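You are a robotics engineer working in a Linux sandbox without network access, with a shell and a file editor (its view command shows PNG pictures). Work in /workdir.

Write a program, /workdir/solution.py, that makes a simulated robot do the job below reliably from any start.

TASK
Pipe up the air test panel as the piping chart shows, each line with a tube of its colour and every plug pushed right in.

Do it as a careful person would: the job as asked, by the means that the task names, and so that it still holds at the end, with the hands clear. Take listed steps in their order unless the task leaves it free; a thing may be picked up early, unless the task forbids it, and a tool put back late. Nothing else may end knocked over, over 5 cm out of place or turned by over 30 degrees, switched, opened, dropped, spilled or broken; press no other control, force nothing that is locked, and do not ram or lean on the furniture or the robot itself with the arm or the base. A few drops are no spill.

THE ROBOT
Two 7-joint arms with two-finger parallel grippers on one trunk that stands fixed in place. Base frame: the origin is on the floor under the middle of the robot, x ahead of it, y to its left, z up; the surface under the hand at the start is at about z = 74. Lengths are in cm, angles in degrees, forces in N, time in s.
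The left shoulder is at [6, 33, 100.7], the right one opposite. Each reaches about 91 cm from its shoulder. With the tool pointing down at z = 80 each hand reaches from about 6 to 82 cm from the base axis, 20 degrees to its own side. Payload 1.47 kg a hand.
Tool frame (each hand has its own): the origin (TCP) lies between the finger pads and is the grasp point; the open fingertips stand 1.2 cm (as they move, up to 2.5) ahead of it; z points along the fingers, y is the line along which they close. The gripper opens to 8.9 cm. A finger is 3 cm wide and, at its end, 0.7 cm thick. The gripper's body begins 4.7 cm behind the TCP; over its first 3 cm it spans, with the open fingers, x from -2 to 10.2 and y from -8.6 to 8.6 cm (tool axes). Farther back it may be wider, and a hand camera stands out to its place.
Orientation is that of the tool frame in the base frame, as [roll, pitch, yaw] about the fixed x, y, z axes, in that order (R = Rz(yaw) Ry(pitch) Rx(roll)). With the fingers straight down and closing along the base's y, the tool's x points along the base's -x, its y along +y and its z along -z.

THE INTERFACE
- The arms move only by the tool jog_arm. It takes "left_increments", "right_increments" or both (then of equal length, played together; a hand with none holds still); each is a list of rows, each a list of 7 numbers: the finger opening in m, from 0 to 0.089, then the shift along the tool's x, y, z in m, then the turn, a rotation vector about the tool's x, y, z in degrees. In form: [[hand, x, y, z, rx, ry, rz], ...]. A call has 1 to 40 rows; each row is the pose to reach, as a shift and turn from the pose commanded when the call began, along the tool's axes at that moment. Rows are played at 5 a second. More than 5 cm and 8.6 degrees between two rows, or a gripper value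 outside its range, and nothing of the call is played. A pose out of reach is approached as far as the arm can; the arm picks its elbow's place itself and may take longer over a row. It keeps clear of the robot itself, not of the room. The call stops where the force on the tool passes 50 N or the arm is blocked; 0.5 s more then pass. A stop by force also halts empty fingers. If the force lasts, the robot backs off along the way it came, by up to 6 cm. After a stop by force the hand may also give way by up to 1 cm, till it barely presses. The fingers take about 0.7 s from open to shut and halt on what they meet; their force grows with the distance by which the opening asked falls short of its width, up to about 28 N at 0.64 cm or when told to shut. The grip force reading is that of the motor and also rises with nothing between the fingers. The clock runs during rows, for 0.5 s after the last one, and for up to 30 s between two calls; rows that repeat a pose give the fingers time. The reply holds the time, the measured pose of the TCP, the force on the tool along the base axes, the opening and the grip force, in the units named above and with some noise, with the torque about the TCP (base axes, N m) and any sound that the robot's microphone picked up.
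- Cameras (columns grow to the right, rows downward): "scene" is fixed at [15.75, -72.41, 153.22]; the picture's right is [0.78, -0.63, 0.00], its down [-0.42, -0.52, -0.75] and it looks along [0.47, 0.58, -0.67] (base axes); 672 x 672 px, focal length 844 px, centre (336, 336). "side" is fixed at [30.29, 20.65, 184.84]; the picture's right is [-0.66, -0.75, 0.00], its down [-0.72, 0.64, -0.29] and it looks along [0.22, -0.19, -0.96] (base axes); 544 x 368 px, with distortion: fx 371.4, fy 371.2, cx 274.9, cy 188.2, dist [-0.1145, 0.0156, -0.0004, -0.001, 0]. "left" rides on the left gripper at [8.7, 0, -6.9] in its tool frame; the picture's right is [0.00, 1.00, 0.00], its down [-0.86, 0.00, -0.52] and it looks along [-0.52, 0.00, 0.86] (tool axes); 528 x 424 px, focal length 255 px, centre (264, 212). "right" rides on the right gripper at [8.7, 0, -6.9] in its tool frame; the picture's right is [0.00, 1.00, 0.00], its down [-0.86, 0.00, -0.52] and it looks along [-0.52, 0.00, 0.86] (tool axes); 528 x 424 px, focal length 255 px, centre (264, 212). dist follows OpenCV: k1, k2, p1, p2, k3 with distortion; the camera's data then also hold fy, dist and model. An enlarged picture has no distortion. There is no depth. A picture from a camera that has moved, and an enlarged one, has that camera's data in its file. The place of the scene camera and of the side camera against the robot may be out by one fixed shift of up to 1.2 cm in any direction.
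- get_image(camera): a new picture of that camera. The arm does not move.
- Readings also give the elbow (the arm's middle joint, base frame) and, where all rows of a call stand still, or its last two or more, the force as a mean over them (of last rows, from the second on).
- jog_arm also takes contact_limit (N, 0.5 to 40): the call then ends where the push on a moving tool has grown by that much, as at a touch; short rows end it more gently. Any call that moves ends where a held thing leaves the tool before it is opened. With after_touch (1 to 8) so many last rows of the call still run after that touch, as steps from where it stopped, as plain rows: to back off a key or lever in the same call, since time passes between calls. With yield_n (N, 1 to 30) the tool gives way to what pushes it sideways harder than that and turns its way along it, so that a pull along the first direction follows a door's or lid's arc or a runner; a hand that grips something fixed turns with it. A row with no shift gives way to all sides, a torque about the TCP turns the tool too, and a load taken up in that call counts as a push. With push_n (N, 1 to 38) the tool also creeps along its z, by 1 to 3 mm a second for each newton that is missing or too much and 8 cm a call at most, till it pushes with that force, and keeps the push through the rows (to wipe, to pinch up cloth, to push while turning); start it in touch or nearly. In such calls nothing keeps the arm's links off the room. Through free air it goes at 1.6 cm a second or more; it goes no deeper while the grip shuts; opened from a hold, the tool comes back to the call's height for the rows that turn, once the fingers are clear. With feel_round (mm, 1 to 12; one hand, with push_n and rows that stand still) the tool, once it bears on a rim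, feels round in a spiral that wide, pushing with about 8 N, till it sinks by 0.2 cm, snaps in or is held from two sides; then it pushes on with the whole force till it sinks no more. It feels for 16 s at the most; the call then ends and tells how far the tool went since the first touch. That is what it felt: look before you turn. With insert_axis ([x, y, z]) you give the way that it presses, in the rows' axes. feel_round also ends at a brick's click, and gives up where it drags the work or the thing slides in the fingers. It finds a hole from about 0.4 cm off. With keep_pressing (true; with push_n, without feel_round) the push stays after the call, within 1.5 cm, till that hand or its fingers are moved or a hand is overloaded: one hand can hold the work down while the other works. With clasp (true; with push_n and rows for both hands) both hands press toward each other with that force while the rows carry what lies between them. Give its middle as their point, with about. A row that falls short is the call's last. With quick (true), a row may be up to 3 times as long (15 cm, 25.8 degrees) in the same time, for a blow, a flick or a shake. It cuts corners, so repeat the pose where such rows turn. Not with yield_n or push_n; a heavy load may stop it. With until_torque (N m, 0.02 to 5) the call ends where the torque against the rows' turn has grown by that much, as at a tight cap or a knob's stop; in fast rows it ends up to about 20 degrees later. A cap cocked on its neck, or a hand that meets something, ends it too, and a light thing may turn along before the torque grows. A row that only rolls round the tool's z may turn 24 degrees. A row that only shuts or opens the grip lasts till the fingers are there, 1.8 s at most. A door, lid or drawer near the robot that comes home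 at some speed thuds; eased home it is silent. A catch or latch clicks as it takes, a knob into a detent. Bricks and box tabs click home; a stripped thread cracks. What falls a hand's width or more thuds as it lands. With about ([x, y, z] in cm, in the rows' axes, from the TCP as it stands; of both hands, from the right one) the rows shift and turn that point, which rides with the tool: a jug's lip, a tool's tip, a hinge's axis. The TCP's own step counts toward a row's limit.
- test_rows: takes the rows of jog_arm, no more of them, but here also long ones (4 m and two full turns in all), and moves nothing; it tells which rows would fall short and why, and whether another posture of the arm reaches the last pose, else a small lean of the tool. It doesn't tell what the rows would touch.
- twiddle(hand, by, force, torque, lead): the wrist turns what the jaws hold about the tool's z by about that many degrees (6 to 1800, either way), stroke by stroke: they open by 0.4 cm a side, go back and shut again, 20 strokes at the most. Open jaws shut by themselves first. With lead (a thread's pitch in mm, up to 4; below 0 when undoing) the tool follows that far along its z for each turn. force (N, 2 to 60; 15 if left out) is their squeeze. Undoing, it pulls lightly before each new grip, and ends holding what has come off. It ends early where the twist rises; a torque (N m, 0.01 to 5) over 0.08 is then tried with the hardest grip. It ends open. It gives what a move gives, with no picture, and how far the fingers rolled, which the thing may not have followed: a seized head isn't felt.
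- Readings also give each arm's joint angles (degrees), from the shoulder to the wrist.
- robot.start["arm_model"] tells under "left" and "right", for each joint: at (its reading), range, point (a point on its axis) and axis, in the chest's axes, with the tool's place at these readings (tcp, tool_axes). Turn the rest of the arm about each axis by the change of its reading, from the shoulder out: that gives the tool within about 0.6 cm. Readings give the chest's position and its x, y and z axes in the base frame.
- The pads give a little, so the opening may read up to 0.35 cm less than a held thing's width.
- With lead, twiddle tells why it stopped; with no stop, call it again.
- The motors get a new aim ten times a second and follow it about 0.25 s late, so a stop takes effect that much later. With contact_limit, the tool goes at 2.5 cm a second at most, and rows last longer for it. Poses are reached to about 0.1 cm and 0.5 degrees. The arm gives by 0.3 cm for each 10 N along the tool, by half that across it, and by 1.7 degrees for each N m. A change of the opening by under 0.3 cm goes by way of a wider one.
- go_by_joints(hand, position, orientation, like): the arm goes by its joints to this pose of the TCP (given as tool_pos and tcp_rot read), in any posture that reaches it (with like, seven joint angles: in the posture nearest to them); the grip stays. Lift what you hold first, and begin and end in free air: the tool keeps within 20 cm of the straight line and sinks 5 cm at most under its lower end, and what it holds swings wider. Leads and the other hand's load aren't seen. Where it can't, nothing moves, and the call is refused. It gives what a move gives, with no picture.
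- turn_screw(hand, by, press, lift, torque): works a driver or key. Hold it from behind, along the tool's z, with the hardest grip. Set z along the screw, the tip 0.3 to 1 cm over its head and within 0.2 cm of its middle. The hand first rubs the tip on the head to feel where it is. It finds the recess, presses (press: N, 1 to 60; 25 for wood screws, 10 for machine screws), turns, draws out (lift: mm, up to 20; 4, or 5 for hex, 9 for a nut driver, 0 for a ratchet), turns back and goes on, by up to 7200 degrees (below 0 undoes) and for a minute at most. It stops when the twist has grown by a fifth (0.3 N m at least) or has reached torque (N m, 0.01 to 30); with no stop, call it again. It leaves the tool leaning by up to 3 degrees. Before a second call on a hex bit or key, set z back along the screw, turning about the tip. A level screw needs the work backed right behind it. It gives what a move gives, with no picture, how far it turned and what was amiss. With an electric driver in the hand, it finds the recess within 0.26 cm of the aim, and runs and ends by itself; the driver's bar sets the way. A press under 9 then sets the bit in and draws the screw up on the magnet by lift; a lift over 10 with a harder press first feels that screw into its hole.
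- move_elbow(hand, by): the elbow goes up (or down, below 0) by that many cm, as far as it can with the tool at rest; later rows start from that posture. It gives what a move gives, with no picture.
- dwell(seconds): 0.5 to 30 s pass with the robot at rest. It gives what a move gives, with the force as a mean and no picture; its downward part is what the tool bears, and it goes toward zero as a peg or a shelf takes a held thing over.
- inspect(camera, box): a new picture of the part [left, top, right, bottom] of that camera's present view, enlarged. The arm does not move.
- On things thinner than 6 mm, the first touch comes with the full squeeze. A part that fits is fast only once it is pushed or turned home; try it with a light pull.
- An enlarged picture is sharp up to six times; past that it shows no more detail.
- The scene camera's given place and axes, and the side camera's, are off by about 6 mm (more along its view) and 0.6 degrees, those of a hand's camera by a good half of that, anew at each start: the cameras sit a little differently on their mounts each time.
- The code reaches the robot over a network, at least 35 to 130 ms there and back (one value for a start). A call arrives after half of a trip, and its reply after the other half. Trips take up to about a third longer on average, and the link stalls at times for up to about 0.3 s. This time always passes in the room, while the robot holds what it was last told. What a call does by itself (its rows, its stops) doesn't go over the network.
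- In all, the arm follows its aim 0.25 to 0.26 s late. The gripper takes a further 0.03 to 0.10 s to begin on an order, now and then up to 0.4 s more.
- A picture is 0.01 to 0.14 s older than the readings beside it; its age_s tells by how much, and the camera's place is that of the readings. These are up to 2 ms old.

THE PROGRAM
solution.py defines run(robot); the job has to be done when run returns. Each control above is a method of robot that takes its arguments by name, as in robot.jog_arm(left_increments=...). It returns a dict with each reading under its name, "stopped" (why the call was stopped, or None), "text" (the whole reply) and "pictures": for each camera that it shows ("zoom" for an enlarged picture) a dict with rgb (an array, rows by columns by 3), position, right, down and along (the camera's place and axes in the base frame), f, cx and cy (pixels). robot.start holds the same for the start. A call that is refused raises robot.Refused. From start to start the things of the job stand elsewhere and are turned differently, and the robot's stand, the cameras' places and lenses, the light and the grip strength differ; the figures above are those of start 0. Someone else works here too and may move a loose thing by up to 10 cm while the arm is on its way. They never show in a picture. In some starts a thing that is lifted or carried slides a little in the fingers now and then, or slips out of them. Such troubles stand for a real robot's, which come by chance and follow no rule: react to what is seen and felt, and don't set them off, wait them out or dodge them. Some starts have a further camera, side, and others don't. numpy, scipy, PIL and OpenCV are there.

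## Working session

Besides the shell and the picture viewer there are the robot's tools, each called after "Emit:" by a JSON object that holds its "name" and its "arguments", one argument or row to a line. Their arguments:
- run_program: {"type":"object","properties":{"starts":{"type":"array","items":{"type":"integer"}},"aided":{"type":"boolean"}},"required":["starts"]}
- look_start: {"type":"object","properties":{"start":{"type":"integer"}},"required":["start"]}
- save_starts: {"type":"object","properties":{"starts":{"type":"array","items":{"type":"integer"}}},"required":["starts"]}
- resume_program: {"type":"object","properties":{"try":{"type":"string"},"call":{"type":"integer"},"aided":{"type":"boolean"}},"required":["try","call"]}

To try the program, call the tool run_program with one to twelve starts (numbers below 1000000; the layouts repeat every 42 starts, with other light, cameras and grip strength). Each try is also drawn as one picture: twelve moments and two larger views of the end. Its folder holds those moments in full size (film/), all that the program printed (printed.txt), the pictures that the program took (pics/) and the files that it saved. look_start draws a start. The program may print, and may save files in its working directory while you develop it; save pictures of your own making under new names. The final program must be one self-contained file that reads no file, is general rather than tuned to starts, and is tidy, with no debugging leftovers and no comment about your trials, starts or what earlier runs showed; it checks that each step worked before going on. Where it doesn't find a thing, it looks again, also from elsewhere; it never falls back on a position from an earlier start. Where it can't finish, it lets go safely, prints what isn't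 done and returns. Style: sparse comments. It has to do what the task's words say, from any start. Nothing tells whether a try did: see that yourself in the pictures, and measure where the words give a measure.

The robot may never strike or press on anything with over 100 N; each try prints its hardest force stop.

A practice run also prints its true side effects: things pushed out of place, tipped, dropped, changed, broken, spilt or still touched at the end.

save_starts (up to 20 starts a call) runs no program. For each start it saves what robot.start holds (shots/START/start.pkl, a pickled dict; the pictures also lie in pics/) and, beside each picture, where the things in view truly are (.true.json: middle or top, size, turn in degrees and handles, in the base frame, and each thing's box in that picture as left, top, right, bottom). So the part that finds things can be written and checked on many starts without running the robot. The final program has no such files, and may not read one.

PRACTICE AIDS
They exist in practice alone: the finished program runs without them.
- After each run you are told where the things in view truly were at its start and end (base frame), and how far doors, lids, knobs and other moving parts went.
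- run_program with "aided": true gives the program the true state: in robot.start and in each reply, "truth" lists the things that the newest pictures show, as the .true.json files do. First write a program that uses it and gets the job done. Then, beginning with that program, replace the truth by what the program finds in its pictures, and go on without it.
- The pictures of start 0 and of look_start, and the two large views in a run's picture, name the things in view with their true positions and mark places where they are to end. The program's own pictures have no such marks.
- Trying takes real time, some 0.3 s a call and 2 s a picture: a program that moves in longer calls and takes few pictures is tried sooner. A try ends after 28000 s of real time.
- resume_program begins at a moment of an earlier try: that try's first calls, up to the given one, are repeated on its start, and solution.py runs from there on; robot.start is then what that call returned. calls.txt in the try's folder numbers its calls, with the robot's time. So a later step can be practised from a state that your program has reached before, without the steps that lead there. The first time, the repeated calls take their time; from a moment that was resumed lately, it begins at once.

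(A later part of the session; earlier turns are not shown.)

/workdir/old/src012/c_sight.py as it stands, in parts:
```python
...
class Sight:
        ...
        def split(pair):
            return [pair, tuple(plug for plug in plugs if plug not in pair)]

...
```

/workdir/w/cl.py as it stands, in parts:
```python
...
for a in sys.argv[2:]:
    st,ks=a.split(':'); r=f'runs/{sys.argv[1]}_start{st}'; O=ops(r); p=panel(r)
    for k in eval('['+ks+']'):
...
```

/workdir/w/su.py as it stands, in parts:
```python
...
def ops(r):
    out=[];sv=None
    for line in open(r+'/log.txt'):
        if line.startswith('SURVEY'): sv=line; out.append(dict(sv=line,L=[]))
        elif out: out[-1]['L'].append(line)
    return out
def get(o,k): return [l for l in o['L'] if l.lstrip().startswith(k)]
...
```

Emit:
{"name": "run_program", "arguments": {
  "starts": [0,1,3,7,8,14,17,21,33,34,38,41],
  "aided": true
}}

```text
start 0: the program ran to its end; ended at 1193 s after 797 calls; force stops 0; side effects: none; picture: runs/016_start0/film.png
truly, at the start (base frame, cm): black air tube middle [50.7, 9.3, 75.1]; black plug middle [62.5, 7.4, 74.7], turned -112.0 degrees; black plug middle [60.7, 2.9, 74.7], turned -112.0 degrees; white air tube middle [49.8, 31.2, 74.4]; white plug middle [61.5, 33.9, 74.7], turned -88.0 degrees; white plug middle [61.7, 29.1, 74.7], turned -88.0 degrees; blue air tube middle [42.8, -16.5, 74.4]; blue plug middle [54.5, -13.6, 74.7], turned -88.0 degrees; blue plug middle [54.6, -18.3, 74.7], turned -87.0 degrees; white air tube middle [41.7, -28.6, 74.8]; white plug middle [50.0, -20.3, 74.7], turned -57.0 degrees; white plug middle [51.5, -22.1, 74.7], turned -44.0 degrees; blue air tube middle [43.0, 11.4, 74.4]; blue plug middle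 [53.9, 16.5, 74.7], turned -77.0 degrees; blue plug middle [55.0, 11.8, 74.7], turned -77.0 degrees; red air tube middle [42.9, -30.6, 74.7]
truly, at the end (base frame, cm): black air tube middle [56.3, 20.2, 77.6]; black plug middle [65.4, 34.5, 78.8], turned -89.0 degrees; black plug middle [65.4, 6.1, 78.8], turned -92.0 degrees; white air tube middle [54.0, 8.0, 77.3]; white plug middle [65.4, 14.5, 78.8], turned -89.0 degrees; white plug middle [65.4, 1.6, 78.8], turned -91.0 degrees; blue air tube middle [43.3, -18.5, 74.4]; blue plug middle [54.9, -20.6, 74.7], turned -109.0 degrees; blue plug middle [54.5, -22.1, 74.7], turned -99.0 degrees; white air tube middle [56.4, -21.3, 77.2]; white plug middle [65.4, -7.3, 78.8], turned -88.0 degrees; white plug middle [65.3, -35.5, 78.8], turned -92.0 degrees; blue air tube middle [56.3, 11.6, 76.9]; blue plug middle [65.3, 25.4, 78.8], turned -88.0 degrees; blue plug middle [65.1, -2.7, 78.8], turned -92.0 degrees; red air tube middle [56.8, -31.0, 77.7]
Stopped: cap
Not done: blue tube into VALVE B, blue tube into VALVE D, blue tube into GATE SHUT

start 1: the program ran to its end; ended at 1185 s after 751 calls; force stops 4, the hardest at 57 N; side effects: none; picture: runs/016_start1/film.png
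truly, at the start (base frame, cm): black air tube middle [55.2, -2.0, 74.4]; black plug middle [63.3, 7.0, 74.7], turned -55.0 degrees; black plug middle [66.2, 3.0, 74.7], turned -54.0 degrees; white air tube middle [53.7, 27.0, 74.4]; white plug middle [65.7, 26.6, 74.7], turned -104.0 degrees; white plug middle [64.5, 21.9, 74.7], turned -104.0 degrees; blue air tube middle [56.2, -18.0, 74.4]; blue plug middle [67.4, -13.2, 74.7], turned -77.0 degrees; blue plug middle [68.0, -18.0, 74.7], turned -77.0 degrees; white air tube middle [45.9, -20.7, 74.6]; white plug middle [56.8, -25.0, 74.7], turned -123.0 degrees; white plug middle [55.9, -26.9, 74.7], turned -110.0 degrees; blue air tube middle [49.9, 10.7, 74.4]; blue plug middle [60.3, 16.8, 74.7], turned -71.0 degrees; blue plug middle [61.9, 12.2, 74.7], turned -71.0 degrees; red air tube middle [53.7, -40.0, 74.4]
truly, at the end (base frame, cm): black air tube middle [55.2, -2.0, 74.4]; black plug middle [63.2, 7.0, 74.7], turned -55.0 degrees; black plug middle [66.2, 3.0, 74.7], turned -54.0 degrees; white air tube middle [59.1, 8.0, 76.7]; white plug middle [70.4, 14.5, 78.8], turned -90.0 degrees; white plug middle [70.3, 1.6, 78.8], turned -90.0 degrees; blue air tube middle [58.6, -28.8, 75.3]; blue plug middle [68.9, -23.2, 74.7], turned -74.0 degrees; blue plug middle [70.4, -28.5, 78.8], turned -90.0 degrees; white air tube middle [59.1, -29.6, 77.5]; white plug middle [70.1, -21.4, 74.8], turned -68.0 degrees; white plug middle [70.4, -35.5, 78.8], turned -90.0 degrees; blue air tube middle [61.2, 11.4, 77.9]; blue plug middle [70.4, 25.4, 78.8], turned -88.0 degrees; blue plug middle [70.4, -2.7, 78.8], turned -92.0 degrees; red air tube middle [62.4, -31.6, 77.4]
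Stopped: cap
Not done: black tube into REGULATOR OUT, black tube into VALVE IN, white tube into VALVE C, blue tube into VALVE D

start 3: the program crashed; ended at 914 s after 539 calls; force stops 3, the hardest at 70 N; side effects: ap blue tube4 is still touched; picture: runs/016_start3/film.png
truly, at the start (base frame, cm): black air tube middle [51.3, 2.5, 74.4]; black plug middle [63.2, 4.6, 74.7], turned -90.0 degrees; black plug middle [62.9, 0.9, 74.7], turned -85.0 degrees; white air tube middle [50.8, 25.0, 74.4]; white plug middle [62.8, 25.4, 74.7], turned -100.0 degrees; white plug middle [62.0, 20.6, 74.7], turned -100.0 degrees; blue air tube middle [51.4, -23.1, 74.4]; blue plug middle [61.9, -17.4, 74.7], turned -73.0 degrees; blue plug middle [63.4, -22.0, 74.7], turned -73.0 degrees; white air tube middle [51.7, -31.2, 74.4]; white plug middle [63.4, -28.4, 74.7], turned -88.0 degrees; white plug middle [63.4, -33.0, 74.7], turned -88.0 degrees; blue air tube middle [51.9, 13.9, 74.4]; blue plug middle [63.7, 16.4, 74.7], turned -89.0 degrees; blue plug middle [63.7, 11.6, 74.7], turned -89.0 degrees; red air tube middle [51.1, -42.2, 74.6]
truly, at the end (base frame, cm): black air tube middle [62.7, 16.0, 81.7]; black plug middle [70.1, 29.4, 78.8], turned -88.0 degrees; black plug middle [70.3, 1.0, 78.8], turned -92.0 degrees; white air tube middle [61.1, 6.0, 84.0]; white plug middle [70.3, 9.5, 78.8], turned -90.0 degrees; white plug middle [68.7, 0.0, 75.6], turned -117.0 degrees; blue air tube middle [59.4, -25.2, 76.7]; blue plug middle [70.4, -16.6, 78.8], turned -89.0 degrees; blue plug middle [70.3, -33.5, 78.8], turned -90.0 degrees; white air tube middle [61.3, -26.4, 77.8]; white plug middle [70.4, -12.3, 78.8], turned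 -88.0 degrees; white plug middle [70.4, -40.5, 78.8], turned -92.0 degrees; blue air tube middle [62.0, 6.0, 83.9]; blue plug middle [70.2, 20.3, 78.9], turned -83.0 degrees; blue plug middle [70.0, -7.6, 79.0], turned -97.0 degrees; red air tube middle [62.6, -36.1, 77.9]
Traceback (most recent call last):
  File "solution.py", line 1458, in run
    job.work()
    ~~~~~~~~^^
  File "solution.py", line 1180, in work
    plan = self.survey(fruitless)
  File "solution.py", line 1204, in survey
    return Plan(sight, self.lines)
  File "solution.py", line 828, in __init__
    sight.pass_over(np.array([plug.point(SLEEVE), plug.point(REAR + SLEEVE_R)]), SLEEVE_R, sight.views)
    ~~~~~~~~~~~~~~~^^^^^^^^^^^^^^^^^^^^^^^^^^^^^^^^^^^^^^^^^^^^^^^^^^^^^^^^^^^^^^^^^^^^^^^^^^^^^^^^^^^^
  File "solution.py", line 625, in pass_over
    cv2.polylines(mask, [view.project(points).astype(np.int32)], False, 1, int(width) + 2)
    ~~~~~~~~~~~~~^^^^^^^^^^^^^^^^^^^^^^^^^^^^^^^^^^^^^^^^^^^^^^^^^^^^^^^^^^^^^^^^^^^^^^^^^
cv2.error: OpenCV(4.12.0) /io/opencv/modules/imgproc/src/drawing.cpp:2057: error: (-215:Assertion failed) pts && npts && ncontours >= 0 && 0 <= thickness && thickness <= MAX_THICKNESS && 0 <= shift && shift <= XY_SHIFT in function 'polylines'


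During handling of the above exception, another exception occurred:

Traceback (most recent call last):
  File "solution.py", line 1462, in run
    if job.panel: job.survey()  #DBG
                  ~~~~~~~~~~^^
  File "solution.py", line 1204, in survey
    return Plan(sight, self.lines)
  File "solution.py", line 828, in __init__
    sight.pass_over(np.array([plug.point(SLEEVE), plug.point(REAR + SLEEVE_R)]), SLEEVE_R, sight.views)
    ~~~~~~~~~~~~~~~^^^^^^^^^^^^^^^^^^^^^^^^^^^^^^^^^^^^^^^^^^^^^^^^^^^^^^^^^^^^^^^^^^^^^^^^^^^^^^^^^^^^
  File "solution.py", line 625, in pass_over
    cv2.polylines(mask, [view.project(points).astype(np.int32)], False, 1, int(width) + 2)
    ~~~~~~~~~~~~~^^^^^^^^^^^^^^^^^^^^^^^^^^^^^^^^^^^^^^^^^^^^^^^^^^^^^^^^^^^^^^^^^^^^^^^^^
cv2.error: OpenCV(4.12.0) /io/opencv/modules/imgproc/src/drawing.cpp:2057: error: (-215:Assertion failed) pts && npts && ncontours >= 0 && 0 <= thickness && thickness <= MAX_THICKNESS && 0 <= shift && shift <= XY_SHIFT in function 'polylines'

start 7: the program ran to its end; ended at 1004 s after 607 calls; force stops 0; side effects: none; picture: runs/016_start7/film.png
truly, at the start (base frame, cm): black air tube middle [35.0, -6.2, 74.4]; black plug middle [46.9, -5.0, 74.7], turned -96.0 degrees; black plug middle [46.4, -9.7, 74.7], turned -96.0 degrees; white air tube middle [44.8, 22.6, 74.4]; white plug middle [56.7, 21.1, 74.7], turned -109.0 degrees; white plug middle [55.2, 16.5, 74.7], turned -109.0 degrees; blue air tube middle [42.7, -17.2, 74.4]; blue plug middle [54.7, -17.3, 74.7], turned -102.0 degrees; blue plug middle [53.7, -22.0, 74.7], turned -102.0 degrees; white air tube middle [36.4, -33.2, 74.4]; white plug middle [46.4, -26.6, 74.7], turned -68.0 degrees; white plug middle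 [48.2, -31.0, 74.7], turned -68.0 degrees; blue air tube middle [37.4, 5.0, 74.4]; blue plug middle [48.4, 9.7, 74.7], turned -79.0 degrees; blue plug middle [49.4, 5.0, 74.7], turned -79.0 degrees; red air tube middle [44.8, -37.7, 74.4]
truly, at the end (base frame, cm): black air tube middle [51.3, 15.2, 77.6]; black plug middle [60.2, 29.4, 78.8], turned -88.0 degrees; black plug middle [60.4, 1.0, 78.8], turned -92.0 degrees; white air tube middle [49.1, 3.1, 76.6]; white plug middle [60.4, 9.5, 78.8], turned -90.0 degrees; white plug middle [60.4, -3.4, 78.8], turned -91.0 degrees; blue air tube middle [49.5, -25.0, 76.6]; blue plug middle [60.4, -16.6, 78.8], turned -90.0 degrees; blue plug middle [60.3, -33.5, 78.8], turned -90.0 degrees; white air tube middle [51.3, -26.3, 77.6]; white plug middle [60.4, -12.3, 78.8], turned -88.0 degrees; white plug middle [60.4, -40.5, 78.8], turned -92.0 degrees; blue air tube middle [51.2, 6.6, 78.2]; blue plug middle [60.4, 20.4, 78.8], turned -88.0 degrees; blue plug middle [60.4, -7.8, 78.8], turned -92.0 degrees; red air tube middle [51.7, -36.1, 78.1]
All seven lines are piped.

start 8: the program ran to its end; ended at 1173 s after 746 calls; force stops 2, the hardest at 71 N; side effects: none; picture: runs/016_start8/film.png
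truly, at the start (base frame, cm): black air tube middle [43.6, 16.4, 74.9]; black plug middle [53.9, 11.6, 74.8], turned 72.0 degrees; black plug middle [50.9, 7.4, 74.7], turned 33.0 degrees; white air tube middle [37.0, 29.7, 74.5]; white plug middle [47.8, 33.8, 74.9], turned 118.0 degrees; white plug middle [48.4, 30.6, 74.7], turned 88.0 degrees; blue air tube middle [42.5, -3.3, 75.2]; blue plug middle [53.0, -7.7, 74.7], turned 75.0 degrees; blue plug middle [51.1, -11.0, 74.8], turned 41.0 degrees; white air tube middle [34.6, -17.5, 74.4]; white plug middle [46.6, -16.1, 74.7], turned -95.0 degrees; white plug middle [46.2, -20.9, 74.7], turned -95.0 degrees; blue air tube middle [38.6, 18.6, 74.6]; blue plug middle [50.0, 22.2, 74.7], turned -81.0 degrees; blue plug middle [50.1, 20.4, 74.7], turned -72.0 degrees; red air tube middle [31.1, -26.8, 74.4]
truly, at the end (base frame, cm): black air tube middle [53.2, 25.2, 78.4]; black plug middle [60.3, 39.4, 78.8], turned 93.0 degrees; black plug middle [60.4, 11.1, 78.8], turned 87.0 degrees; white air tube middle [36.2, 32.6, 74.5]; white plug middle [46.7, 37.3, 74.9], turned 122.0 degrees; white plug middle [47.6, 34.2, 74.7], turned 90.0 degrees; blue air tube middle [52.3, -15.8, 77.4]; blue plug middle [60.4, -23.5, 78.8], turned -91.0 degrees; blue plug middle [60.4, -6.7, 78.8], turned -88.0 degrees; white air tube middle [51.2, -17.0, 77.9]; white plug middle [60.3, -2.3, 78.8], turned -88.0 degrees; white plug middle [60.4, -30.5, 78.8], turned -92.0 degrees; blue air tube middle [48.3, 3.4, 75.5]; blue plug middle [58.8, -0.4, 74.7], turned -112.0 degrees; blue plug middle [60.1, 2.2, 78.7], turned -91.0 degrees; red air tube middle [51.7, -25.7, 77.8]
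Stopped: cap
Not done: white tube into PRESS UP, white tube into VALVE A, blue tube into PRESS DOWN

start 14: the program ran to its end; ended at 914 s after 537 calls; force stops 1, the hardest at 56 N; side effects: none; picture: runs/016_start14/film.png
truly, at the start (base frame, cm): black air tube middle [30.8, 1.5, 74.4]; black plug middle [42.8, 0.7, 74.7], turned -105.0 degrees; black plug middle [41.5, -3.9, 74.7], turned -105.0 degrees; white air tube middle [37.0, 17.5, 74.4]; white plug middle [44.9, 26.5, 74.7], turned -53.0 degrees; white plug middle [47.8, 22.7, 74.7], turned -53.0 degrees; blue air tube middle [35.0, -18.4, 74.6]; blue plug middle [46.8, -18.6, 74.7], turned -101.0 degrees; blue plug middle [46.4, -22.2, 74.7], turned -99.0 degrees; white air tube middle [29.0, -32.4, 74.4]; white plug middle [39.5, -26.6, 74.7], turned -72.0 degrees; white plug middle [40.9, -31.1, 74.7], turned -72.0 degrees; blue air tube middle [40.7, 4.9, 74.8]; blue plug middle [52.2, 7.4, 74.7], turned -87.0 degrees; blue plug middle [52.4, 2.6, 74.7], turned -87.0 degrees; red air tube middle [38.2, -48.0, 74.4]
truly, at the end (base frame, cm): black air tube middle [46.5, 15.3, 77.3]; black plug middle [55.4, 29.4, 78.8], turned -88.0 degrees; black plug middle [55.4, 1.0, 78.8], turned -92.0 degrees; white air tube middle [44.0, 3.1, 77.1]; white plug middle [55.4, 9.5, 78.8], turned -90.0 degrees; white plug middle [55.4, -3.4, 78.8], turned -90.0 degrees; blue air tube middle [45.2, -27.9, 76.6]; blue plug middle [55.3, -16.7, 78.8], turned -89.0 degrees; blue plug middle [55.3, -33.6, 78.8], turned -88.0 degrees; white air tube middle [46.3, -26.5, 77.4]; white plug middle [55.3, -12.3, 78.8], turned -88.0 degrees; white plug middle [55.4, -40.5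, 78.8], turned -91.0 degrees; blue air tube middle [46.2, 6.7, 77.7]; blue plug middle [55.4, 20.4, 78.8], turned -89.0 degrees; blue plug middle [55.3, -7.8, 78.8], turned -91.0 degrees; red air tube middle [47.2, -36.0, 76.8]
All seven lines are piped.

start 17: the program crashed; ended at 614 s after 362 calls; force stops 4, the hardest at 73 N; side effects: none; picture: runs/016_start17/film.png
truly, at the start (base frame, cm): black air tube middle [45.9, 7.9, 74.9]; black plug middle [57.8, 8.2, 74.7], turned -102.0 degrees; black plug middle [56.8, 3.4, 74.7], turned -101.0 degrees; white air tube middle [43.8, 20.7, 74.4]; white plug middle [54.6, 26.0, 74.7], turned -75.0 degrees; white plug middle [55.8, 21.4, 74.7], turned -75.0 degrees; blue air tube middle [37.1, -14.4, 74.9]; blue plug middle [48.8, -15.6, 74.7], turned -106.0 degrees; blue plug middle [48.5, -16.9, 75.3], turned -95.0 degrees; white air tube middle [44.1, -20.4, 74.4]; white plug middle [56.3, -18.6, 74.7], turned -107.0 degrees; white plug middle [54.8, -23.1, 74.7], turned -108.0 degrees; blue air tube middle [30.0, 7.2, 74.3]; blue plug middle [41.4, 10.8, 74.7], turned -84.0 degrees; blue plug middle [42.0, 6.1, 74.7], turned -84.0 degrees; red air tube middle [45.5, -43.8, 74.4]
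truly, at the end (base frame, cm): black air tube middle [51.2, 20.3, 78.0]; black plug middle [60.4, 34.4, 78.8], turned -88.0 degrees; black plug middle [60.4, 6.1, 78.8], turned -92.0 degrees; white air tube middle [47.9, 12.0, 75.8]; white plug middle [60.4, 14.5, 78.8], turned -90.0 degrees; white plug middle [57.5, 3.5, 74.7], turned -117.0 degrees; blue air tube middle [37.1, -14.4, 74.8]; blue plug middle [48.9, -15.6, 74.7], turned -105.0 degrees; blue plug middle [48.5, -17.0, 74.7], turned -96.0 degrees; white air tube middle [51.3, -21.8, 77.7]; white plug middle [60.4, -7.3, 78.8], turned -88.0 degrees; white plug middle [60.2, -35.4, 78.8], turned -92.0 degrees; blue air tube middle [50.9, 11.3, 77.6]; blue plug middle [60.2, 25.4, 78.8], turned -88.0 degrees; blue plug middle [59.8, -2.7, 78.8], turned -93.0 degrees; red air tube middle [51.9, -31.0, 77.6]
Traceback (most recent call last):
  File "solution.py", line 1458, in run
    job.work()
    ~~~~~~~~^^
  File "solution.py", line 1180, in work
    plan = self.survey(fruitless)
  File "solution.py", line 1204, in survey
    return Plan(sight, self.lines)
  File "solution.py", line 828, in __init__
    sight.pass_over(np.array([plug.point(SLEEVE), plug.point(REAR + SLEEVE_R)]), SLEEVE_R, sight.views)
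    ~~~~~~~~~~~~~~~^^^^^^^^^^^^^^^^^^^^^^^^^^^^^^^^^^^^^^^^^^^^^^^^^^^^^^^^^^^^^^^^^^^^^^^^^^^^^^^^^^^^
  File "solution.py", line 625, in pass_over
    cv2.polylines(mask, [view.project(points).astype(np.int32)], False, 1, int(width) + 2)
    ~~~~~~~~~~~~~^^^^^^^^^^^^^^^^^^^^^^^^^^^^^^^^^^^^^^^^^^^^^^^^^^^^^^^^^^^^^^^^^^^^^^^^^
cv2.error: OpenCV(4.12.0) /io/opencv/modules/imgproc/src/drawing.cpp:2057: error: (-215:Assertion failed) pts && npts && ncontours >= 0 && 0 <= thickness && thickness <= MAX_THICKNESS && 0 <= shift && shift <= XY_SHIFT in function 'polylines'

start 21: the program crashed; ended at 810 s after 472 calls; force stops 2, the hardest at 60 N; side effects: ap blue tube4 is still touched; picture: runs/016_start21/film.png
truly, at the start (base frame, cm): black air tube middle [42.1, 4.3, 74.4]; black plug middle [54.1, 4.1, 74.7], turned -103.0 degrees; black plug middle [53.0, -0.6, 74.7], turned -103.0 degrees; white air tube middle [48.0, 15.6, 74.4]; white plug middle [57.1, 23.5, 74.7], turned -61.0 degrees; white plug middle [59.4, 19.3, 74.7], turned -61.0 degrees; blue air tube middle [47.8, -23.6, 74.4]; blue plug middle [58.2, -17.6, 74.7], turned -72.0 degrees; blue plug middle [59.7, -22.2, 74.7], turned -72.0 degrees; white air tube middle [45.2, -31.3, 74.6]; white plug middle [56.3, -26.7, 74.7], turned -77.0 degrees; white plug middle [56.6, -29.4, 74.7], turned -68.0 degrees; blue air tube middle [50.4, 2.9, 75.1]; blue plug middle [59.3, 11.0, 74.7], turned -65.0 degrees; blue plug middle [61.2, 6.7, 74.7], turned -65.0 degrees; red air tube middle [46.8, -37.3, 74.6]
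truly, at the end (base frame, cm): black air tube middle [57.6, 15.5, 81.6]; black plug middle [65.2, 29.4, 78.8], turned -88.0 degrees; black plug middle [65.4, 1.0, 78.8], turned -92.0 degrees; white air tube middle [56.3, 5.8, 84.0]; white plug middle [65.3, 9.5, 78.8], turned -90.0 degrees; white plug middle [64.1, 0.4, 75.5], turned -114.0 degrees; blue air tube middle [54.4, -25.1, 76.5]; blue plug middle [65.2, -16.6, 78.8], turned -89.0 degrees; blue plug middle [65.4, -33.5, 78.8], turned -91.0 degrees; white air tube middle [56.3, -26.4, 77.5]; white plug middle [65.4, -12.3, 78.8], turned -88.0 degrees; white plug middle [65.4, -40.5, 78.8], turned -92.0 degrees; blue air tube middle [57.2, 5.7, 83.8]; blue plug middle [65.0, -7.6, 79.1], turned -99.0 degrees; red air tube middle [56.8, -36.3, 77.7]; red plug middle [65.2, -21.1, 78.8], turned -88.0 degrees
Traceback (most recent call last):
  File "solution.py", line 1458, in run
    job.work()
    ~~~~~~~~^^
  File "solution.py", line 1180, in work
    plan = self.survey(fruitless)
  File "solution.py", line 1204, in survey
    return Plan(sight, self.lines)
  File "solution.py", line 828, in __init__
    sight.pass_over(np.array([plug.point(SLEEVE), plug.point(REAR + SLEEVE_R)]), SLEEVE_R, sight.views)
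    ~~~~~~~~~~~~~~~^^^^^^^^^^^^^^^^^^^^^^^^^^^^^^^^^^^^^^^^^^^^^^^^^^^^^^^^^^^^^^^^^^^^^^^^^^^^^^^^^^^^
  File "solution.py", line 625, in pass_over
    cv2.polylines(mask, [view.project(points).astype(np.int32)], False, 1, int(width) + 2)
    ~~~~~~~~~~~~~^^^^^^^^^^^^^^^^^^^^^^^^^^^^^^^^^^^^^^^^^^^^^^^^^^^^^^^^^^^^^^^^^^^^^^^^^
cv2.error: OpenCV(4.12.0) /io/opencv/modules/imgproc/src/drawing.cpp:2057: error: (-215:Assertion failed) pts && npts && ncontours >= 0 && 0 <= thickness && thickness <= MAX_THICKNESS && 0 <= shift && shift <= XY_SHIFT in function 'polylines'


During handling of the above exception, another exception occurred:

Traceback (most recent call last):
  File "solution.py", line 1462, in run
    if job.panel: job.survey()  #DBG
                  ~~~~~~~~~~^^
  File "solution.py", line 1204, in survey
    return Plan(sight, self.lines)
  File "solution.py", line 828, in __init__
    sight.pass_over(np.array([plug.point(SLEEVE), plug.point(REAR + SLEEVE_R)]), SLEEVE_R, sight.views)
    ~~~~~~~~~~~~~~~^^^^^^^^^^^^^^^^^^^^^^^^^^^^^^^^^^^^^^^^^^^^^^^^^^^^^^^^^^^^^^^^^^^^^^^^^^^^^^^^^^^^
  File "solution.py", line 625, in pass_over
    cv2.polylines(mask, [view.project(points).astype(np.int32)], False, 1, int(width) + 2)
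    ~~~~~~~~~~~~~^^^^^^^^^^^^^^^^^^^^^^^^^^^^^^^^^^^^^^^^^^^^^^^^^^^^^^^^^^^^^^^^^^^^^^^^^
cv2.error: OpenCV(4.12.0) /io/opencv/modules/imgproc/src/drawing.cpp:2057: error: (-215:Assertion failed) pts && npts && ncontours >= 0 && 0 <= thickness && thickness <= MAX_THICKNESS && 0 <= shift && shift <= XY_SHIFT in function 'polylines'

start 33: the program ran to its end; ended at 960 s after 567 calls; force stops 0; side effects: none; picture: runs/016_start33/film.png
truly, at the start (base frame, cm): black air tube middle [53.0, 12.5, 74.4]; black plug middle [64.3, 16.3, 74.7], turned -83.0 degrees; black plug middle [64.9, 11.5, 74.7], turned -83.0 degrees; white air tube middle [53.9, 39.1, 74.4]; white plug middle [65.3, 43.0, 74.7], turned -83.0 degrees; white plug middle [65.9, 38.2, 74.7], turned -83.0 degrees; blue air tube middle [49.5, -1.0, 74.9]; blue plug middle [60.9, -3.2, 74.7], turned 82.0 degrees; blue plug middle [58.7, -7.8, 74.8], turned 49.0 degrees; white air tube middle [45.1, -13.6, 74.4]; white plug middle [56.6, -10.1, 74.7], turned -84.0 degrees; white plug middle [57.1, -14.9, 74.7], turned -84.0 degrees; blue air tube middle [49.0, 21.5, 74.4]; blue plug middle [59.8, 26.7, 74.7], turned -76.0 degrees; blue plug middle [61.0, 22.1, 74.7], turned -76.0 degrees; red air tube middle [50.0, -31.9, 74.4]
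truly, at the end (base frame, cm): black air tube middle [61.4, 30.2, 77.5]; black plug middle [70.4, 44.4, 78.8], turned -89.0 degrees; black plug middle [70.4, 16.0, 78.8], turned -91.0 degrees; white air tube middle [59.1, 17.9, 76.7]; white plug middle [70.4, 24.5, 78.8], turned -90.0 degrees; white plug middle [70.4, 11.6, 78.8], turned -90.0 degrees; blue air tube middle [59.4, -10.2, 77.1]; blue plug middle [70.4, -18.5, 78.8], turned 89.0 degrees; blue plug middle [70.4, -1.7, 78.7], turned 90.0 degrees; white air tube middle [61.2, -11.5, 77.7]; white plug middle [70.4, 2.7, 78.8], turned -88.0 degrees; white plug middle [70.3, -25.5, 78.8], turned -92.0 degrees; blue air tube middle [61.2, 21.4, 77.5]; blue plug middle [70.3, 35.4, 78.8], turned -88.0 degrees; blue plug middle [70.4, 7.2, 78.8], turned -92.0 degrees; red air tube middle [62.0, -21.0, 77.1]
All seven lines are piped.

start 34: the program ran to its end; ended at 1108 s after 703 calls; force stops 0; side effects: none; picture: runs/016_start34/film.png
truly, at the start (base frame, cm): black air tube middle [35.3, 13.9, 74.5]; black plug middle [43.4, 24.1, 74.7], turned -52.0 degrees; black plug middle [48.3, 12.5, 74.7], turned -84.0 degrees; white air tube middle [42.9, 45.3, 74.4]; white plug middle [54.1, 41.1, 74.7], turned -122.0 degrees; white plug middle [51.6, 37.0, 74.7], turned -122.0 degrees; blue air tube middle [37.4, -6.3, 74.5]; blue plug middle [48.2, -10.0, 74.8], turned -118.0 degrees; blue plug middle [49.0, -6.9, 74.7], turned -86.0 degrees; white air tube middle [44.1, -10.4, 74.4]; white plug middle [56.0, -7.7, 74.7], turned -96.0 degrees; white plug middle [55.5, -12.5, 74.7], turned -96.0 degrees; blue air tube middle [46.7, 17.6, 74.4]; blue plug middle [58.8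, 16.0, 74.7], turned -109.0 degrees; blue plug middle [56.7, 11.1, 74.7], turned -110.0 degrees; red air tube middle [42.8, -28.1, 74.4]
truly, at the end (base frame, cm): black air tube middle [51.5, 30.2, 77.3]; black plug middle [60.4, 44.5, 78.8], turned -88.0 degrees; black plug middle [60.4, 16.0, 78.8], turned -91.0 degrees; white air tube middle [49.0, 17.8, 77.0]; white plug middle [60.4, 24.5, 78.8], turned -89.0 degrees; white plug middle [60.4, 11.6, 78.8], turned -91.0 degrees; blue air tube middle [49.4, -10.4, 77.1]; blue plug middle [60.4, -1.6, 78.8], turned -90.0 degrees; blue plug middle [60.3, -18.5, 78.8], turned -90.0 degrees; white air tube middle [51.3, -11.6, 77.4]; white plug middle [60.4, 2.7, 78.8], turned -88.0 degrees; white plug middle [60.3, -25.4, 78.8], turned -92.0 degrees; blue air tube middle [51.4, 21.4, 77.3]; blue plug middle [60.4, 35.5, 78.8], turned -89.0 degrees; blue plug middle [60.4, 7.3, 78.8], turned -92.0 degrees; red air tube middle [51.9, -21.3, 77.3]
All seven lines are piped.

start 38: the program ran to its end; ended at 1180 s after 740 calls; force stops 2, the hardest at 60 N; side effects: none; picture: runs/016_start38/film.png
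truly, at the start (base frame, cm): black air tube middle [55.6, 7.9, 74.6]; black plug middle [66.8, 11.6, 74.7], turned -83.0 degrees; black plug middle [67.4, 6.8, 74.7], turned -83.0 degrees; white air tube middle [53.8, 32.3, 74.4]; white plug middle [65.7, 30.6, 74.7], turned -110.0 degrees; white plug middle [64.0, 26.0, 74.7], turned -110.0 degrees; blue air tube middle [46.1, -5.0, 74.8]; blue plug middle [57.5, -5.3, 75.0], turned 96.0 degrees; blue plug middle [56.5, -10.1, 74.7], turned 57.0 degrees; white air tube middle [58.3, -29.9, 75.1]; white plug middle [67.0, -22.1, 74.7], turned 139.0 degrees; white plug middle [68.4, -24.4, 74.8], turned 111.0 degrees; blue air tube middle [46.0, 12.5, 74.4]; blue plug middle [57.7, 15.0, 74.7], turned -90.0 degrees; blue plug middle [57.8, 10.2, 74.7], turned -90.0 degrees; red air tube middle [54.4, -29.8, 74.8]
truly, at the end (base frame, cm): black air tube middle [59.8, 6.4, 76.5]; black plug middle [70.2, 2.0, 74.9], turned -134.0 degrees; black plug middle [69.8, 0.6, 74.7], turned -115.0 degrees; white air tube middle [59.1, 13.2, 76.7]; white plug middle [70.4, 19.5, 78.8], turned -90.0 degrees; white plug middle [70.4, 6.6, 78.8], turned -91.0 degrees; blue air tube middle [59.2, -23.5, 76.5]; blue plug middle [70.1, -19.2, 74.7], turned 118.0 degrees; blue plug middle [70.2, -23.5, 78.8], turned 89.0 degrees; white air tube middle [62.5, -16.2, 78.0]; white plug middle [70.4, -2.3, 78.8], turned 92.0 degrees; white plug middle [70.3, -30.5, 78.8], turned 88.0 degrees; blue air tube middle [60.8, 16.5, 77.9]; blue plug middle [70.3, 30.4, 78.8], turned -88.0 degrees; blue plug middle [69.8, 2.3, 78.7], turned -92.0 degrees; red air tube middle [60.8, -36.0, 77.1]
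Stopped: cap
Not done: black tube into REGULATOR OUT, black tube into VALVE IN, blue tube into VALVE D, red tube into VALVE E

start 41: the program ran to its end; ended at 1166 s after 754 calls; force stops 1, the hardest at 50 N; side effects: none; picture: runs/016_start41/film.png
truly, at the start (base frame, cm): black air tube middle [35.3, 9.3, 74.4]; black plug middle [47.1, 11.4, 74.7], turned -91.0 degrees; black plug middle [47.0, 6.6, 74.7], turned -91.0 degrees; white air tube middle [34.5, 32.9, 74.4]; white plug middle [46.4, 34.6, 74.7], turned -93.0 degrees; white plug middle [46.1, 29.8, 74.7], turned -93.0 degrees; blue air tube middle [29.0, -8.4, 74.6]; blue plug middle [40.2, -5.0, 74.7], turned -83.0 degrees; blue plug middle [40.7, -6.9, 74.7], turned -74.0 degrees; white air tube middle [29.9, -15.7, 74.6]; white plug middle [41.6, -17.9, 74.7], turned -111.0 degrees; white plug middle [40.0, -22.1, 74.7], turned -110.0 degrees; blue air tube middle [37.4, 22.1, 74.4]; blue plug middle [49.4, 21.0, 74.7], turned -107.0 degrees; blue plug middle [48.0, 16.4, 74.7], turned -107.0 degrees; red air tube middle [40.6, -24.5, 74.4]
truly, at the end (base frame, cm): black air tube middle [42.7, 35.6, 75.6]; black plug middle [55.4, 39.5, 78.8], turned -90.0 degrees; black plug middle [51.0, 24.6, 74.7], turned -129.0 degrees; white air tube middle [44.2, 13.5, 76.8]; white plug middle [55.4, 19.5, 78.8], turned -90.0 degrees; white plug middle [55.4, 6.6, 78.8], turned -91.0 degrees; blue air tube middle [44.4, -16.3, 77.9]; blue plug middle [55.3, -6.7, 78.8], turned -89.0 degrees; blue plug middle [55.4, -23.5, 78.8], turned -90.0 degrees; white air tube middle [46.3, -15.9, 77.5]; white plug middle [55.4, -2.3, 78.8], turned -88.0 degrees; white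 plug middle [55.4, -30.5, 78.8], turned -92.0 degrees; blue air tube middle [46.4, 16.5, 77.5]; blue plug middle [55.4, 30.4, 78.8], turned -88.0 degrees; blue plug middle [55.4, 2.2, 78.8], turned -91.0 degrees; red air tube middle [47.3, -26.5, 78.1]
Stopped: cap
Not done: black tube into VALVE IN
```

```bash
cd /workdir; ./py w/su.py 'runs/016*'; grep -h SEAT runs/016*/log.txt | grep -v RESEAT | sed 's/\[.*//' | awk '{print $(NF-3),$(NF-2),$(NF-1),$NF}' | sort | awk '{a[$1]=a[$1]" "$2"/"$3} END{for(k in a) print k,a[k]}' | cut -c1-420
```

```text
0 1193.1 FAIL Stopped: cap Not done: blue tube into VA 0:DOWN 1:B!the_sleeve 2:B!the_way 3:AIR 4:B!the_way 5:B!the_way 6:E~tu 7:E~tu 8:E 9:A 10:UP 11:C 12:OPEN^ 13:VAC 14:CUP 15:B~tu 16:OUT~tu 17:OUT!the_way 18:OUT!the_way 19:IN 20:OUT 21:B!the_way 22:B!the_way 23:B!was_seen 24:B!was_seen 25:B!the_way 26:B!was_seen 27:B!the_way 28:B!the_way 29:- 30:B!was_seen 31:B!the_way 32:- 33:B~tu 34:-
1 1184.5 FAIL Stopped: cap Not done: black tube into R 0:DOWN 1:B 2:A^ 3:UP 4:OPEN 5:C 6:AIR 7:E^!on_something 8:E^ 9:SHUT^!go_in(n104)(nosnap) 10:SHUT(n14) 11:D~tu^ 12:D~tu^ 13:D!was_seen(nosnap)[pop][RESEAT][EMPTY] 14:C~tu^!on_something 15:C~tu!on_something 16:C~tu^!on_something 17:D^!on_something 18:C~tu!on_something 19:D~tu!on_something 20:VAC 21:CUP 22:-
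3 914.0 FAIL Traceback (most recent call last):   Fil 0:OPEN 1:C 2:SHUT 3:D 4:IN 5:OUT 6:AIR 7:E(nosnap) 8:B^!the_sleeve 9:CUP~tu 10:VAC 11:CUP 12:B~tu 13:B 14:DOWN^ 15:UP^!on_something 16:UP^ 17:A~tu^ 18:- 19:-
7 1004.1 OK 0:AIR 1:E 2:C 3:OPEN^!the_sleeve 4:OPEN 5:D^ 6:SHUT(nosnap) 7:DOWN 8:B 9:A^ 10:UP 11:OUT(nosnap) 12:IN~tu 13:IN(n16) 14:VAC^!on_something 15:VAC~tu 16:CUP^ 17:VAC^(n18)[RESEAT] 18:-
8 1172.5 FAIL Stopped: cap Not done: white tube into P 0:OPEN 1:C 2:AIR 3:E^!on_something 4:E^ 5:D^(n14) 6:SHUT~tu 7:SHUT~tu 8:SHUT~tu[pop] 9:SHUT(n18)(nosnap)[pop][RESEAT][EMPTY] 10:D~sl 11:D[pop] 12:CUP 13:VAC^ 14:IN 15:OUT 16:B~tu 17:B~tu 18:DOWN~tu 19:B(n24) 20:DOWN~tu 21:DOWN~tu 22:A!on_something 23:DOWN~tu 24:-
14 914.2 OK 0:OPEN 1:C 2:DOWN 3:B 4:AIR 5:E^ 6:OUT^ 7:IN^!the_sleeve 8:IN^ 9:SHUT^ 10:D 11:CUP^ 12:VAC 13:UP 14:- 15:- 16:A!was_seen 17:A^(n18)(nosnap)[RESEAT] 18:-
17 613.5 FAIL Traceback (most recent call last):   Fil 0:OPEN 1:C 2:AIR 3:E^!on_something 4:E^!on_something 5:E^ 6:IN 7:OUT 8:B 9:DOWN^ 10:UP^ 11:A~tu^ 12:- 13:-
21 809.6 FAIL Traceback (most recent call last):   Fil 0:OPEN 1:C 2:AIR 3:E~tu 4:E 5:D^(nosnap) 6:SHUT^ 7:VAC 8:CUP^ 9:DOWN 10:B 11:OUT^(nosnap) 12:IN^ 13:UP^ 14:A~tu^ 15:- 16:-
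33 959.8 OK 0:OPEN 1:C 2:AIR 3:E^!on_something 4:E^ 5:DOWN 6:B 7:A 8:UP 9:SHUT^ 10:D^(n20) 11:OUT~tu 12:OUT 13:IN^ 14:CUP~tu 15:VAC 16:CUP~tu 17:CUP 18:-
34 1107.6 OK 0:OPEN 1:C~tu 2:C~tu 3:C 4:AIR 5:E^ 6:D~tu 7:SHUT(n20) 8:D~tu 9:D^!on_something 10:D~tu!on_something 11:D!was_seen 12:A 13:UP 14:CUP 15:VAC~tu 16:VAC^ 17:D^ 18:B~tu^ 19:B 20:DOWN^(nosnap) 21:OUT 22:IN^[RESEAT] 23:-
38 1179.7 FAIL Stopped: cap Not done: black tube into R 0:DOWN 1:B 2:A^ 3:UP~tu 4:UP 5:OPEN^!on_something 6:OPEN^ 7:C~tu 8:C~tu 9:C 10:SHUT~st^ 11:SHUT 12:D~tu 13:D~tu 14:D~tu 15:D~tu 16:AIR 17:E~tu!the_tube 18:E~tu 19:E~tu!the_tube 20:E~tu 21:CUP^ 22:VAC^ 23:D~tu!on_something 24:OUT!was_seen 25:E!was_seen 26:D~tu 27:-
41 1165.7 FAIL Stopped: cap Not done: black tube into V 0:DOWN 1:B 2:AIR 3:E 4:C 5:OPEN^ 6:A^ 7:UP^ 8:D 9:SHUT~tu!on_something 10:SHUT~tu 11:SHUT^!on_something 12:SHUT~tu 13:SHUT 14:OUT^!the_sleeve 15:OUT^!the_sleeve 16:CUP~tu 17:CUP^ 18:VAC!was_seen 19:VAC~tu 20:VAC^!the_sleeve 21:VAC~tu 22:VAC^ 23:OUT~tu 24:OUT 25:IN!the_sleeve 26:IN~tu 27:-
red  -0.04/0.99 -0.04/1.0 -0.04/1.0 -0.04/1.0 -0.04/1.0 -0.04/1.0 -0.08/1.0 -0.08/1.0 -0.08/1.0 -0.08/1.0 -0.08/1.0 -0.08/1.0 -0.12/0.96 0.04/1.0
yellow  -0.08/1.0 -0.08/1.0 -0.08/1.0 -0.08/1.0 -0.12/1.0 0.0/1.0 0.04/1.0 0.04/1.0
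white  -0.04/0.64 -0.04/0.66 -0.04/0.67 -0.04/0.74 -0.04/0.97 -0.04/1.0 -0.04/1.0 -0.08/1.0 0.0/0.73 0.0/0.8 0.0/1.0 0.0/1.0 0.0/1.0 0.04/0.67 0.04/0.67 0.04/0.67 0.04/0.73 0.04/0.8 0.04/1.0 0.04/1.0 0.04/1.0 0.08/0.0 0.08/0.67 0.08/0.67 0.08/0.68 0.08/0.72 0.08/1.0 0.08/1.0 0.12/0.67 0.12/0.72 0.28/1.0 0.36/1.0
black  -0.04/0.93 -0.04/0.95 -0.04/0.96 -0.08/0.9 0.0/0.88 0.0/0.9 0.0/0.97 0.0/0.98 0.08/0.98 0.08/0.98 0.2/0.98 0.2/0.99
blue  -0.04/0.0 -0.04/0.98 -0.04/1.0 -0.04/1.0 -0.04/1.0 -0.04/1.0 -0.04/1.0 -0.04/1.0 -0.04/1.0 -0.04/1.0 -0.04/1.0 -0.08/1.0 -0.08/1.0 -0.08/1.0 -0.08/1.0 -0.08/1.0 -0.08/1.0 0.0/1.0 0.0/1.0 0.0/1.0 0.0/1.0 0.0/1.0 0.0/1.0 0.04/1.0 0.08/0.67 0.08/1.0 0.08/1.0 0.16/1.0 0.28/1.0 0.4/1.0 0.4/1.0
```

```bash
cd /workdir && cat > w/op.py <<'EOF'
from su import *
for a in sys.argv[2:]:
    st,ks=a.split(':'); O=ops(f'runs/{sys.argv[1]}_start{st}')
    for k in eval('['+ks+']'):
        print('==',st,k); on=False
        for l in O[k]['L']:
            if l.startswith('   grip'): on=True
            if l.lstrip().startswith(('links','arch','option')) and not os.environ.get('O'): continue
            if l.startswith('    .'):
                if not (on or os.environ.get('ALL')) or os.environ.get('Q'): continue
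                m=re.match(r'\s+\. (\S+) (\w) \[([^\]]*)\] \[([^\]]*)\] F \[([^\]]*)\] gap (\S+) el \S+ (\[[^\]]*\])(.*)',l); f=lambda s,n=1:' '.join('%g'%round(float(x),n) for x in s.replace(',','').split())
                l=f' . {m[1]} {m[2]} {f(m[3])} | {f(m[4],0)} | F {f(m[5],0)} g{m[6]} {m[7] if os.environ.get("J") else ""} {m[8][8:90]}'
            print(re.sub(r' +',' ',l.rstrip())[:200])
EOF
./py w/op.py 016 0:1,2 3:17 17:11; A=1 ./py w/cl.py 016 0:1,2,17 3:17 17:11 21:14 3:8 7:3 14:7 41:14,20,25
```

```text
== 0 1
HANDLE 85.0 <blue [59.11 12.23 74.71] y-42.2 p0.0 L1.00> VALVE B left tries 0
CLOSE [23, 22, 21] [59.11 12.23 74.71]
 fitted <blue [59.02 12.23 74.71] y-40.8 p-0.0 L1.00> [('blue plug', [59.5, 11.8, 74.7], -132.0, 90)]
 direct <sleeve DIRECT left [58.79 12.42 74.71] y-41 t15.0 open2.4 a-0.3 rooms[1.95 0.63] entry[0. 0.] c4.5>
 grip <sleeve DIRECT left [58.79 12.42 74.71] y-41 t15.0 open2.4 a-0.3 rooms[1.95 0.63] entry[0. 0.] c4.5>
 . 96.1 r 31.9 -36 108 | -180 -15 0 | F -1 -1 -0 g8.88
 . 98.3 l 58.5 13.1 79.1 | 180 -15 -41 | F 0 0 0 g2.34
 . 100.7 l 58.5 12.9 77.3 | 180 -15 -41 | F 0 0 0 g2.34 'stopped': "stopped in row 8 (left hand): the force on the tool changed by as much
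 down [-0.01 -0.13 0.43] [0.5 0.1 0.5]
 . 101.5 l 58.4 13 77.3 | 180 -15 -41 | F 0 0 1 g2.34
 . 102.8 l 58.4 13 77.4 | 180 -15 -41 | F -0 0 0 g1.27
 gap 1.27
 . 114.2 l 61 -2.7 81.5 | -180 -15 0 | F -1 0 -0 g1.27
 HELD ready 24 tip [64.84 -2.72 78.84] [('blue plug', [62.5, -2.7, 78.8], -91.0, 90)]
 . 115.8 l 61.9 -2.9 81.4 | -180 -15 0 | F 0 1 -1 g1.27
 nudge [-0.36 -0.03 -0.03] [ 0.3 0.57 -0.6 ] 1.27 snap
 . 117.4 l 62.5 -2.7 81.5 | -180 -15 0 | F 0 0 -0 g1.27
 nudge [0.24 0.08 0.06] [ 0.09 0.44 -0.5 ] 1.27 snap
 . 118.8 l 62.7 -2.8 81.4 | -180 -15 0 | F -3 2 1 g1.27
 nudge [ 0.49 0.01 -0.09] [-3.41 1.54 1.31] 1.27 snap
 . 120.1 l 63.1 -2.8 81.4 | -180 -15 0 | F -3 1 0 g1.27
 nudge [ 0.87 0.01 -0.12] [-3.37 1.46 0.4 ] 1.27 snap
 . 121.5 l 63.3 -2.8 81.4 | -180 -14 0 | F -7 3 2 g1.27
 nudge [ 1.05 0.02 -0.13] [-7.33 2.63 1.78] 1.27 snap
 . 122.9 l 63.4 -2.9 81.3 | -180 -14 -0 | F -13 4 3 g1.27
 nudge [ 1.13 -0.08 -0.28] [-13.49 3.89 2.84] 1.27 snap
 . 124.2 l 63.5 -2.9 81.2 | -180 -13 -0 | F -19 5 3 g1.27
 nudge [ 1.23 -0.12 -0.33] [-18.91 4.66 3.25] 1.27 snap
 . 125.6 l 63.9 -2.9 81.3 | -180 -13 -0 | F -21 5 5 g1.27 'heard': 'snap'}
 nudge [ 1.6 -0.13 -0.31] [-21.02 5.12 4.62] 1.27 snapsnap
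 . 127.3 l 63.9 -2.7 81.7 | 180 -15 0 | F -1 -2 -1 g1.2
 nudge [1.67 0.11 0.23] [-0.85 -2.2 -0.82] 1.2 snapsnap
 . 128.5 l 63.7 -2.6 81.9 | 180 -15 0 | F 0 -2 1 g0.0
 nudge [1.46 0.2 0.46] [ 0.49 -2.04 1.38] 0.0 snapsnap
SETBACK <run_path>.Setback: the fingers do not hold the sleeve
 . 129.7 l 63.6 -2.5 81.7 | 180 -15 0 | F -0 -0 1 g2.59
 . 131.3 l 63.6 -2.5 85.7 | 180 -15 0 | F -1 -0 0 g2.59
 . 132.3 l 63.6 -2.7 85.7 | 180 -15 0 | F -0 -1 -0 g5.0
 . 133.4 l 63.5 -2.9 91.1 | 180 -15 0 | F -1 -0 0 g8.88
 . 135.3 l 39.2 10.5 111.9 | 180 -17 0 | F 0 -0 -0 g8.88
 . 136.9 r 39.2 -20.5 112 | 180 -16 0 | F 0 -1 1 g8.88
== 0 2
HANDLE 136.9 <blue [66.53 -4.02 74.71] y-1.4 p0.0 L0.67> VALVE B right tries 1
CLOSE [30, 29, 28] [66.53 -4.02 74.71]
 fitted <blue [64.73 -2.75 78.71] y0.1 p-5.6 L0.97> [('blue plug', [65.4, -2.8, 78.8], -91.0, 92)]
 direct <sleeve DIRECT right [63.93 -2.75 78.79] y0 t15.0 open2.9 a-0.8 rooms[1.95 1.95] entry[0. 0.] c1.8>
 grip <sleeve DIRECT right [63.93 -2.75 78.79] y0 t15.0 open2.9 a-0.8 rooms[1.95 1.95] entry[0. 0.] c1.8>
 . 149.5 r 63.4 -2.7 83.1 | -180 -10 0 | F -1 0 -0 g2.9
 . 151.7 r 63.6 -2.5 81 | -180 -10 0 | F 0 -0 -0 g2.9
 down [0.08 0.2 0.09] [ 0.5 -0.2 -0.1]
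 . 153.0 r 63.6 -2.8 81 | -180 -10 -0 | F -1 -2 1 g1.4
 gap 1.4
 . 154.2 r 63.5 -2.8 81.2 | -180 -9 -0 | F -2 -2 2 g1.4 'stopped': "stopped in row 2 (right hand): the force on the tool changed by as muc
SETBACK <run_path>.Setback: the tube caught on the way
 . 155.4 r 63.5 -2.6 81.1 | -180 -9 0 | F -0 -1 0 g2.55
 . 157.0 r 63.5 -2.7 85.1 | -180 -10 0 | F 0 0 -0 g2.55
 . 158.1 r 63.5 -2.7 85.1 | -180 -9 0 | F 0 -0 -1 g4.94
 . 159.1 r 63.4 -2.6 91 | -180 -9 0 | F -0 0 0 g8.86
 . 161.0 r 43.8 -39.5 112.2 | 180 -14 0 | F -0 -1 -0 g8.86
 . 163.1 l 43.7 29.6 112.2 | -180 -14 0 | F -0 0 0 g8.88
== 3 17
HANDLE 871.4 <white [68.45 2.22 74.7 ] y-14.2 p0.0 L0.93> VALVE A left tries 0
CLOSE [125, 124, 123] [68.45 2.22 74.7 ]
 fitted <white [68.48 2.23 74.7 ] y-13.2 p-0.0 L0.71> [('white plug', [69.1, 2.0, 74.7], -103.0, 90)]
 direct None
CLOSE [128, 127, 126] [59.55 4.24 74.5 ]
 grip <tube shift left [60.71 3.9 74.5 ] y-13 t0.0 open2.1 a-7.7 rooms[1.95 1.95] entry[-0.6 -0.38] c3.8>
 . 890.6 l 60.1 3.6 84.7 | -180 0 -13 | F 0 -0 -1 g0.29
 . 894.2 l 60.5 4.1 78.2 | -180 0 -13 | F -0 -0 -1 g0.29
 . 895.2 l 60.5 4.1 78.2 | -180 0 -13 | F -0 0 0 g2.07
 . 897.0 l 60.7 3.9 76.5 | -180 0 -13 | F -0 -1 0 g2.07
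 down [-0. 0.02 -0.07] [-0.1 -0.6 0.4]
 . 898.2 l 60.7 3.9 76.5 | -180 0 -13 | F -0 0 0 g0.56
 gap 0.56
 shift to [59.17 2.97 76.5 ] (array([65.06, -1.98, 74.7 ]), -40.05469120162068, 1.4398754981852653)
 . 900.5 l 59.1 3 78.4 | -180 0 -40 | F 0 0 -1 g0.56
 . 902.5 l 59.1 3.1 76.5 | -180 0 -40 | F 2 1 0 g0.56
 . 903.7 l 59.1 3.1 76.5 | -180 0 -40 | F 2 1 1 g2.52
 . 905.3 l 58.9 3.1 80.5 | -180 0 -40 | F 0 1 -0 g2.52
 . 906.5 l 59 3.5 84.8 | -180 0 -40 | F 5 1 -4 g5.01
 . 907.7 l 60.4 4.8 89.4 | -177 -0 -38 | F 36 2 -33 g8.13
 . 908.6 l 61.1 5.5 89.7 | -174 -2 -35 | F 20 -1 -16 g7.91 'stopped': 'stopped (left hand): the force on the tool passed its limit at 68 N (t
 . 911.9 r 48.8 -32.4 112.2 | -180 -14 -0 | F 0 0 1 g8.83
== 17 11
HANDLE 570.1 <white [59.14 9.5 74.66] y-1.4 p0.0 L0.94> VALVE A left tries 0
CLOSE [83, 82, 81] [59.14 9.5 74.66]
 fitted <white [59.39 9.55 74.66] y-0.5 p-0.0 L0.93> [('white plug', [60.0, 9.5, 74.7], -91.0, 90)]
 direct None
CLOSE [86, 85, 84] [49.84 9.69 74.46]
 grip <tube shift left [49.78 9.73 74.26] y-5 t0.0 open2.1 a-9.1 rooms[1.95 1.95] entry[-2.4 1.21] c5.0>
 . 587.6 l 47.2 11.2 84.9 | -180 0 -5 | F -0 -0 -1 g0.18
 . 592.0 l 49.6 9.9 78.1 | -180 0 -5 | F 0 0 -0 g0.18
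 . 592.9 l 49.6 9.9 78.1 | -180 0 -5 | F -1 -0 0 g2.08
 . 594.7 l 49.7 9.8 76.5 | -180 0 -5 | F 1 -1 0 g2.08
 down [-0.07 0.12 -0.02] [ 1.3 -0.7 0.4]
 . 595.9 l 49.7 9.8 76.5 | -180 0 -5 | F -0 -0 1 g0.59
 gap 0.59
 shift to [48.13 8.92 76.66] (array([55.09, 3.06, 74.66]), -40.07646540933454, 1.7022479199288763)
 . 599.2 l 48 9.1 78.5 | -180 0 -40 | F 1 1 -0 g0.59
 . 601.1 l 48.1 9.1 76.6 | -180 0 -40 | F 2 1 1 g0.59
 . 602.2 l 48.2 9.1 76.6 | -180 0 -40 | F 3 1 1 g2.58
 . 603.8 l 48 9.2 80.5 | -180 0 -40 | F 3 2 -2 g2.53
 . 605.0 l 48.3 9.5 84.8 | -180 -0 -40 | F 9 3 -5 g4.93
 . 607.3 l 50.5 11.2 88.2 | -177 -1 -37 | F 13 2 -10 g7.75 'stopped': 'stopped in row 3 (left hand): the force on the tool passed its limit a
 . 608.4 l 50.6 12.5 91.3 | -171 -5 -27 | F 25 -8 -27 g7.08 'stopped': 'stopped (left hand): the force on the tool passed its limit at 72 N (t
```

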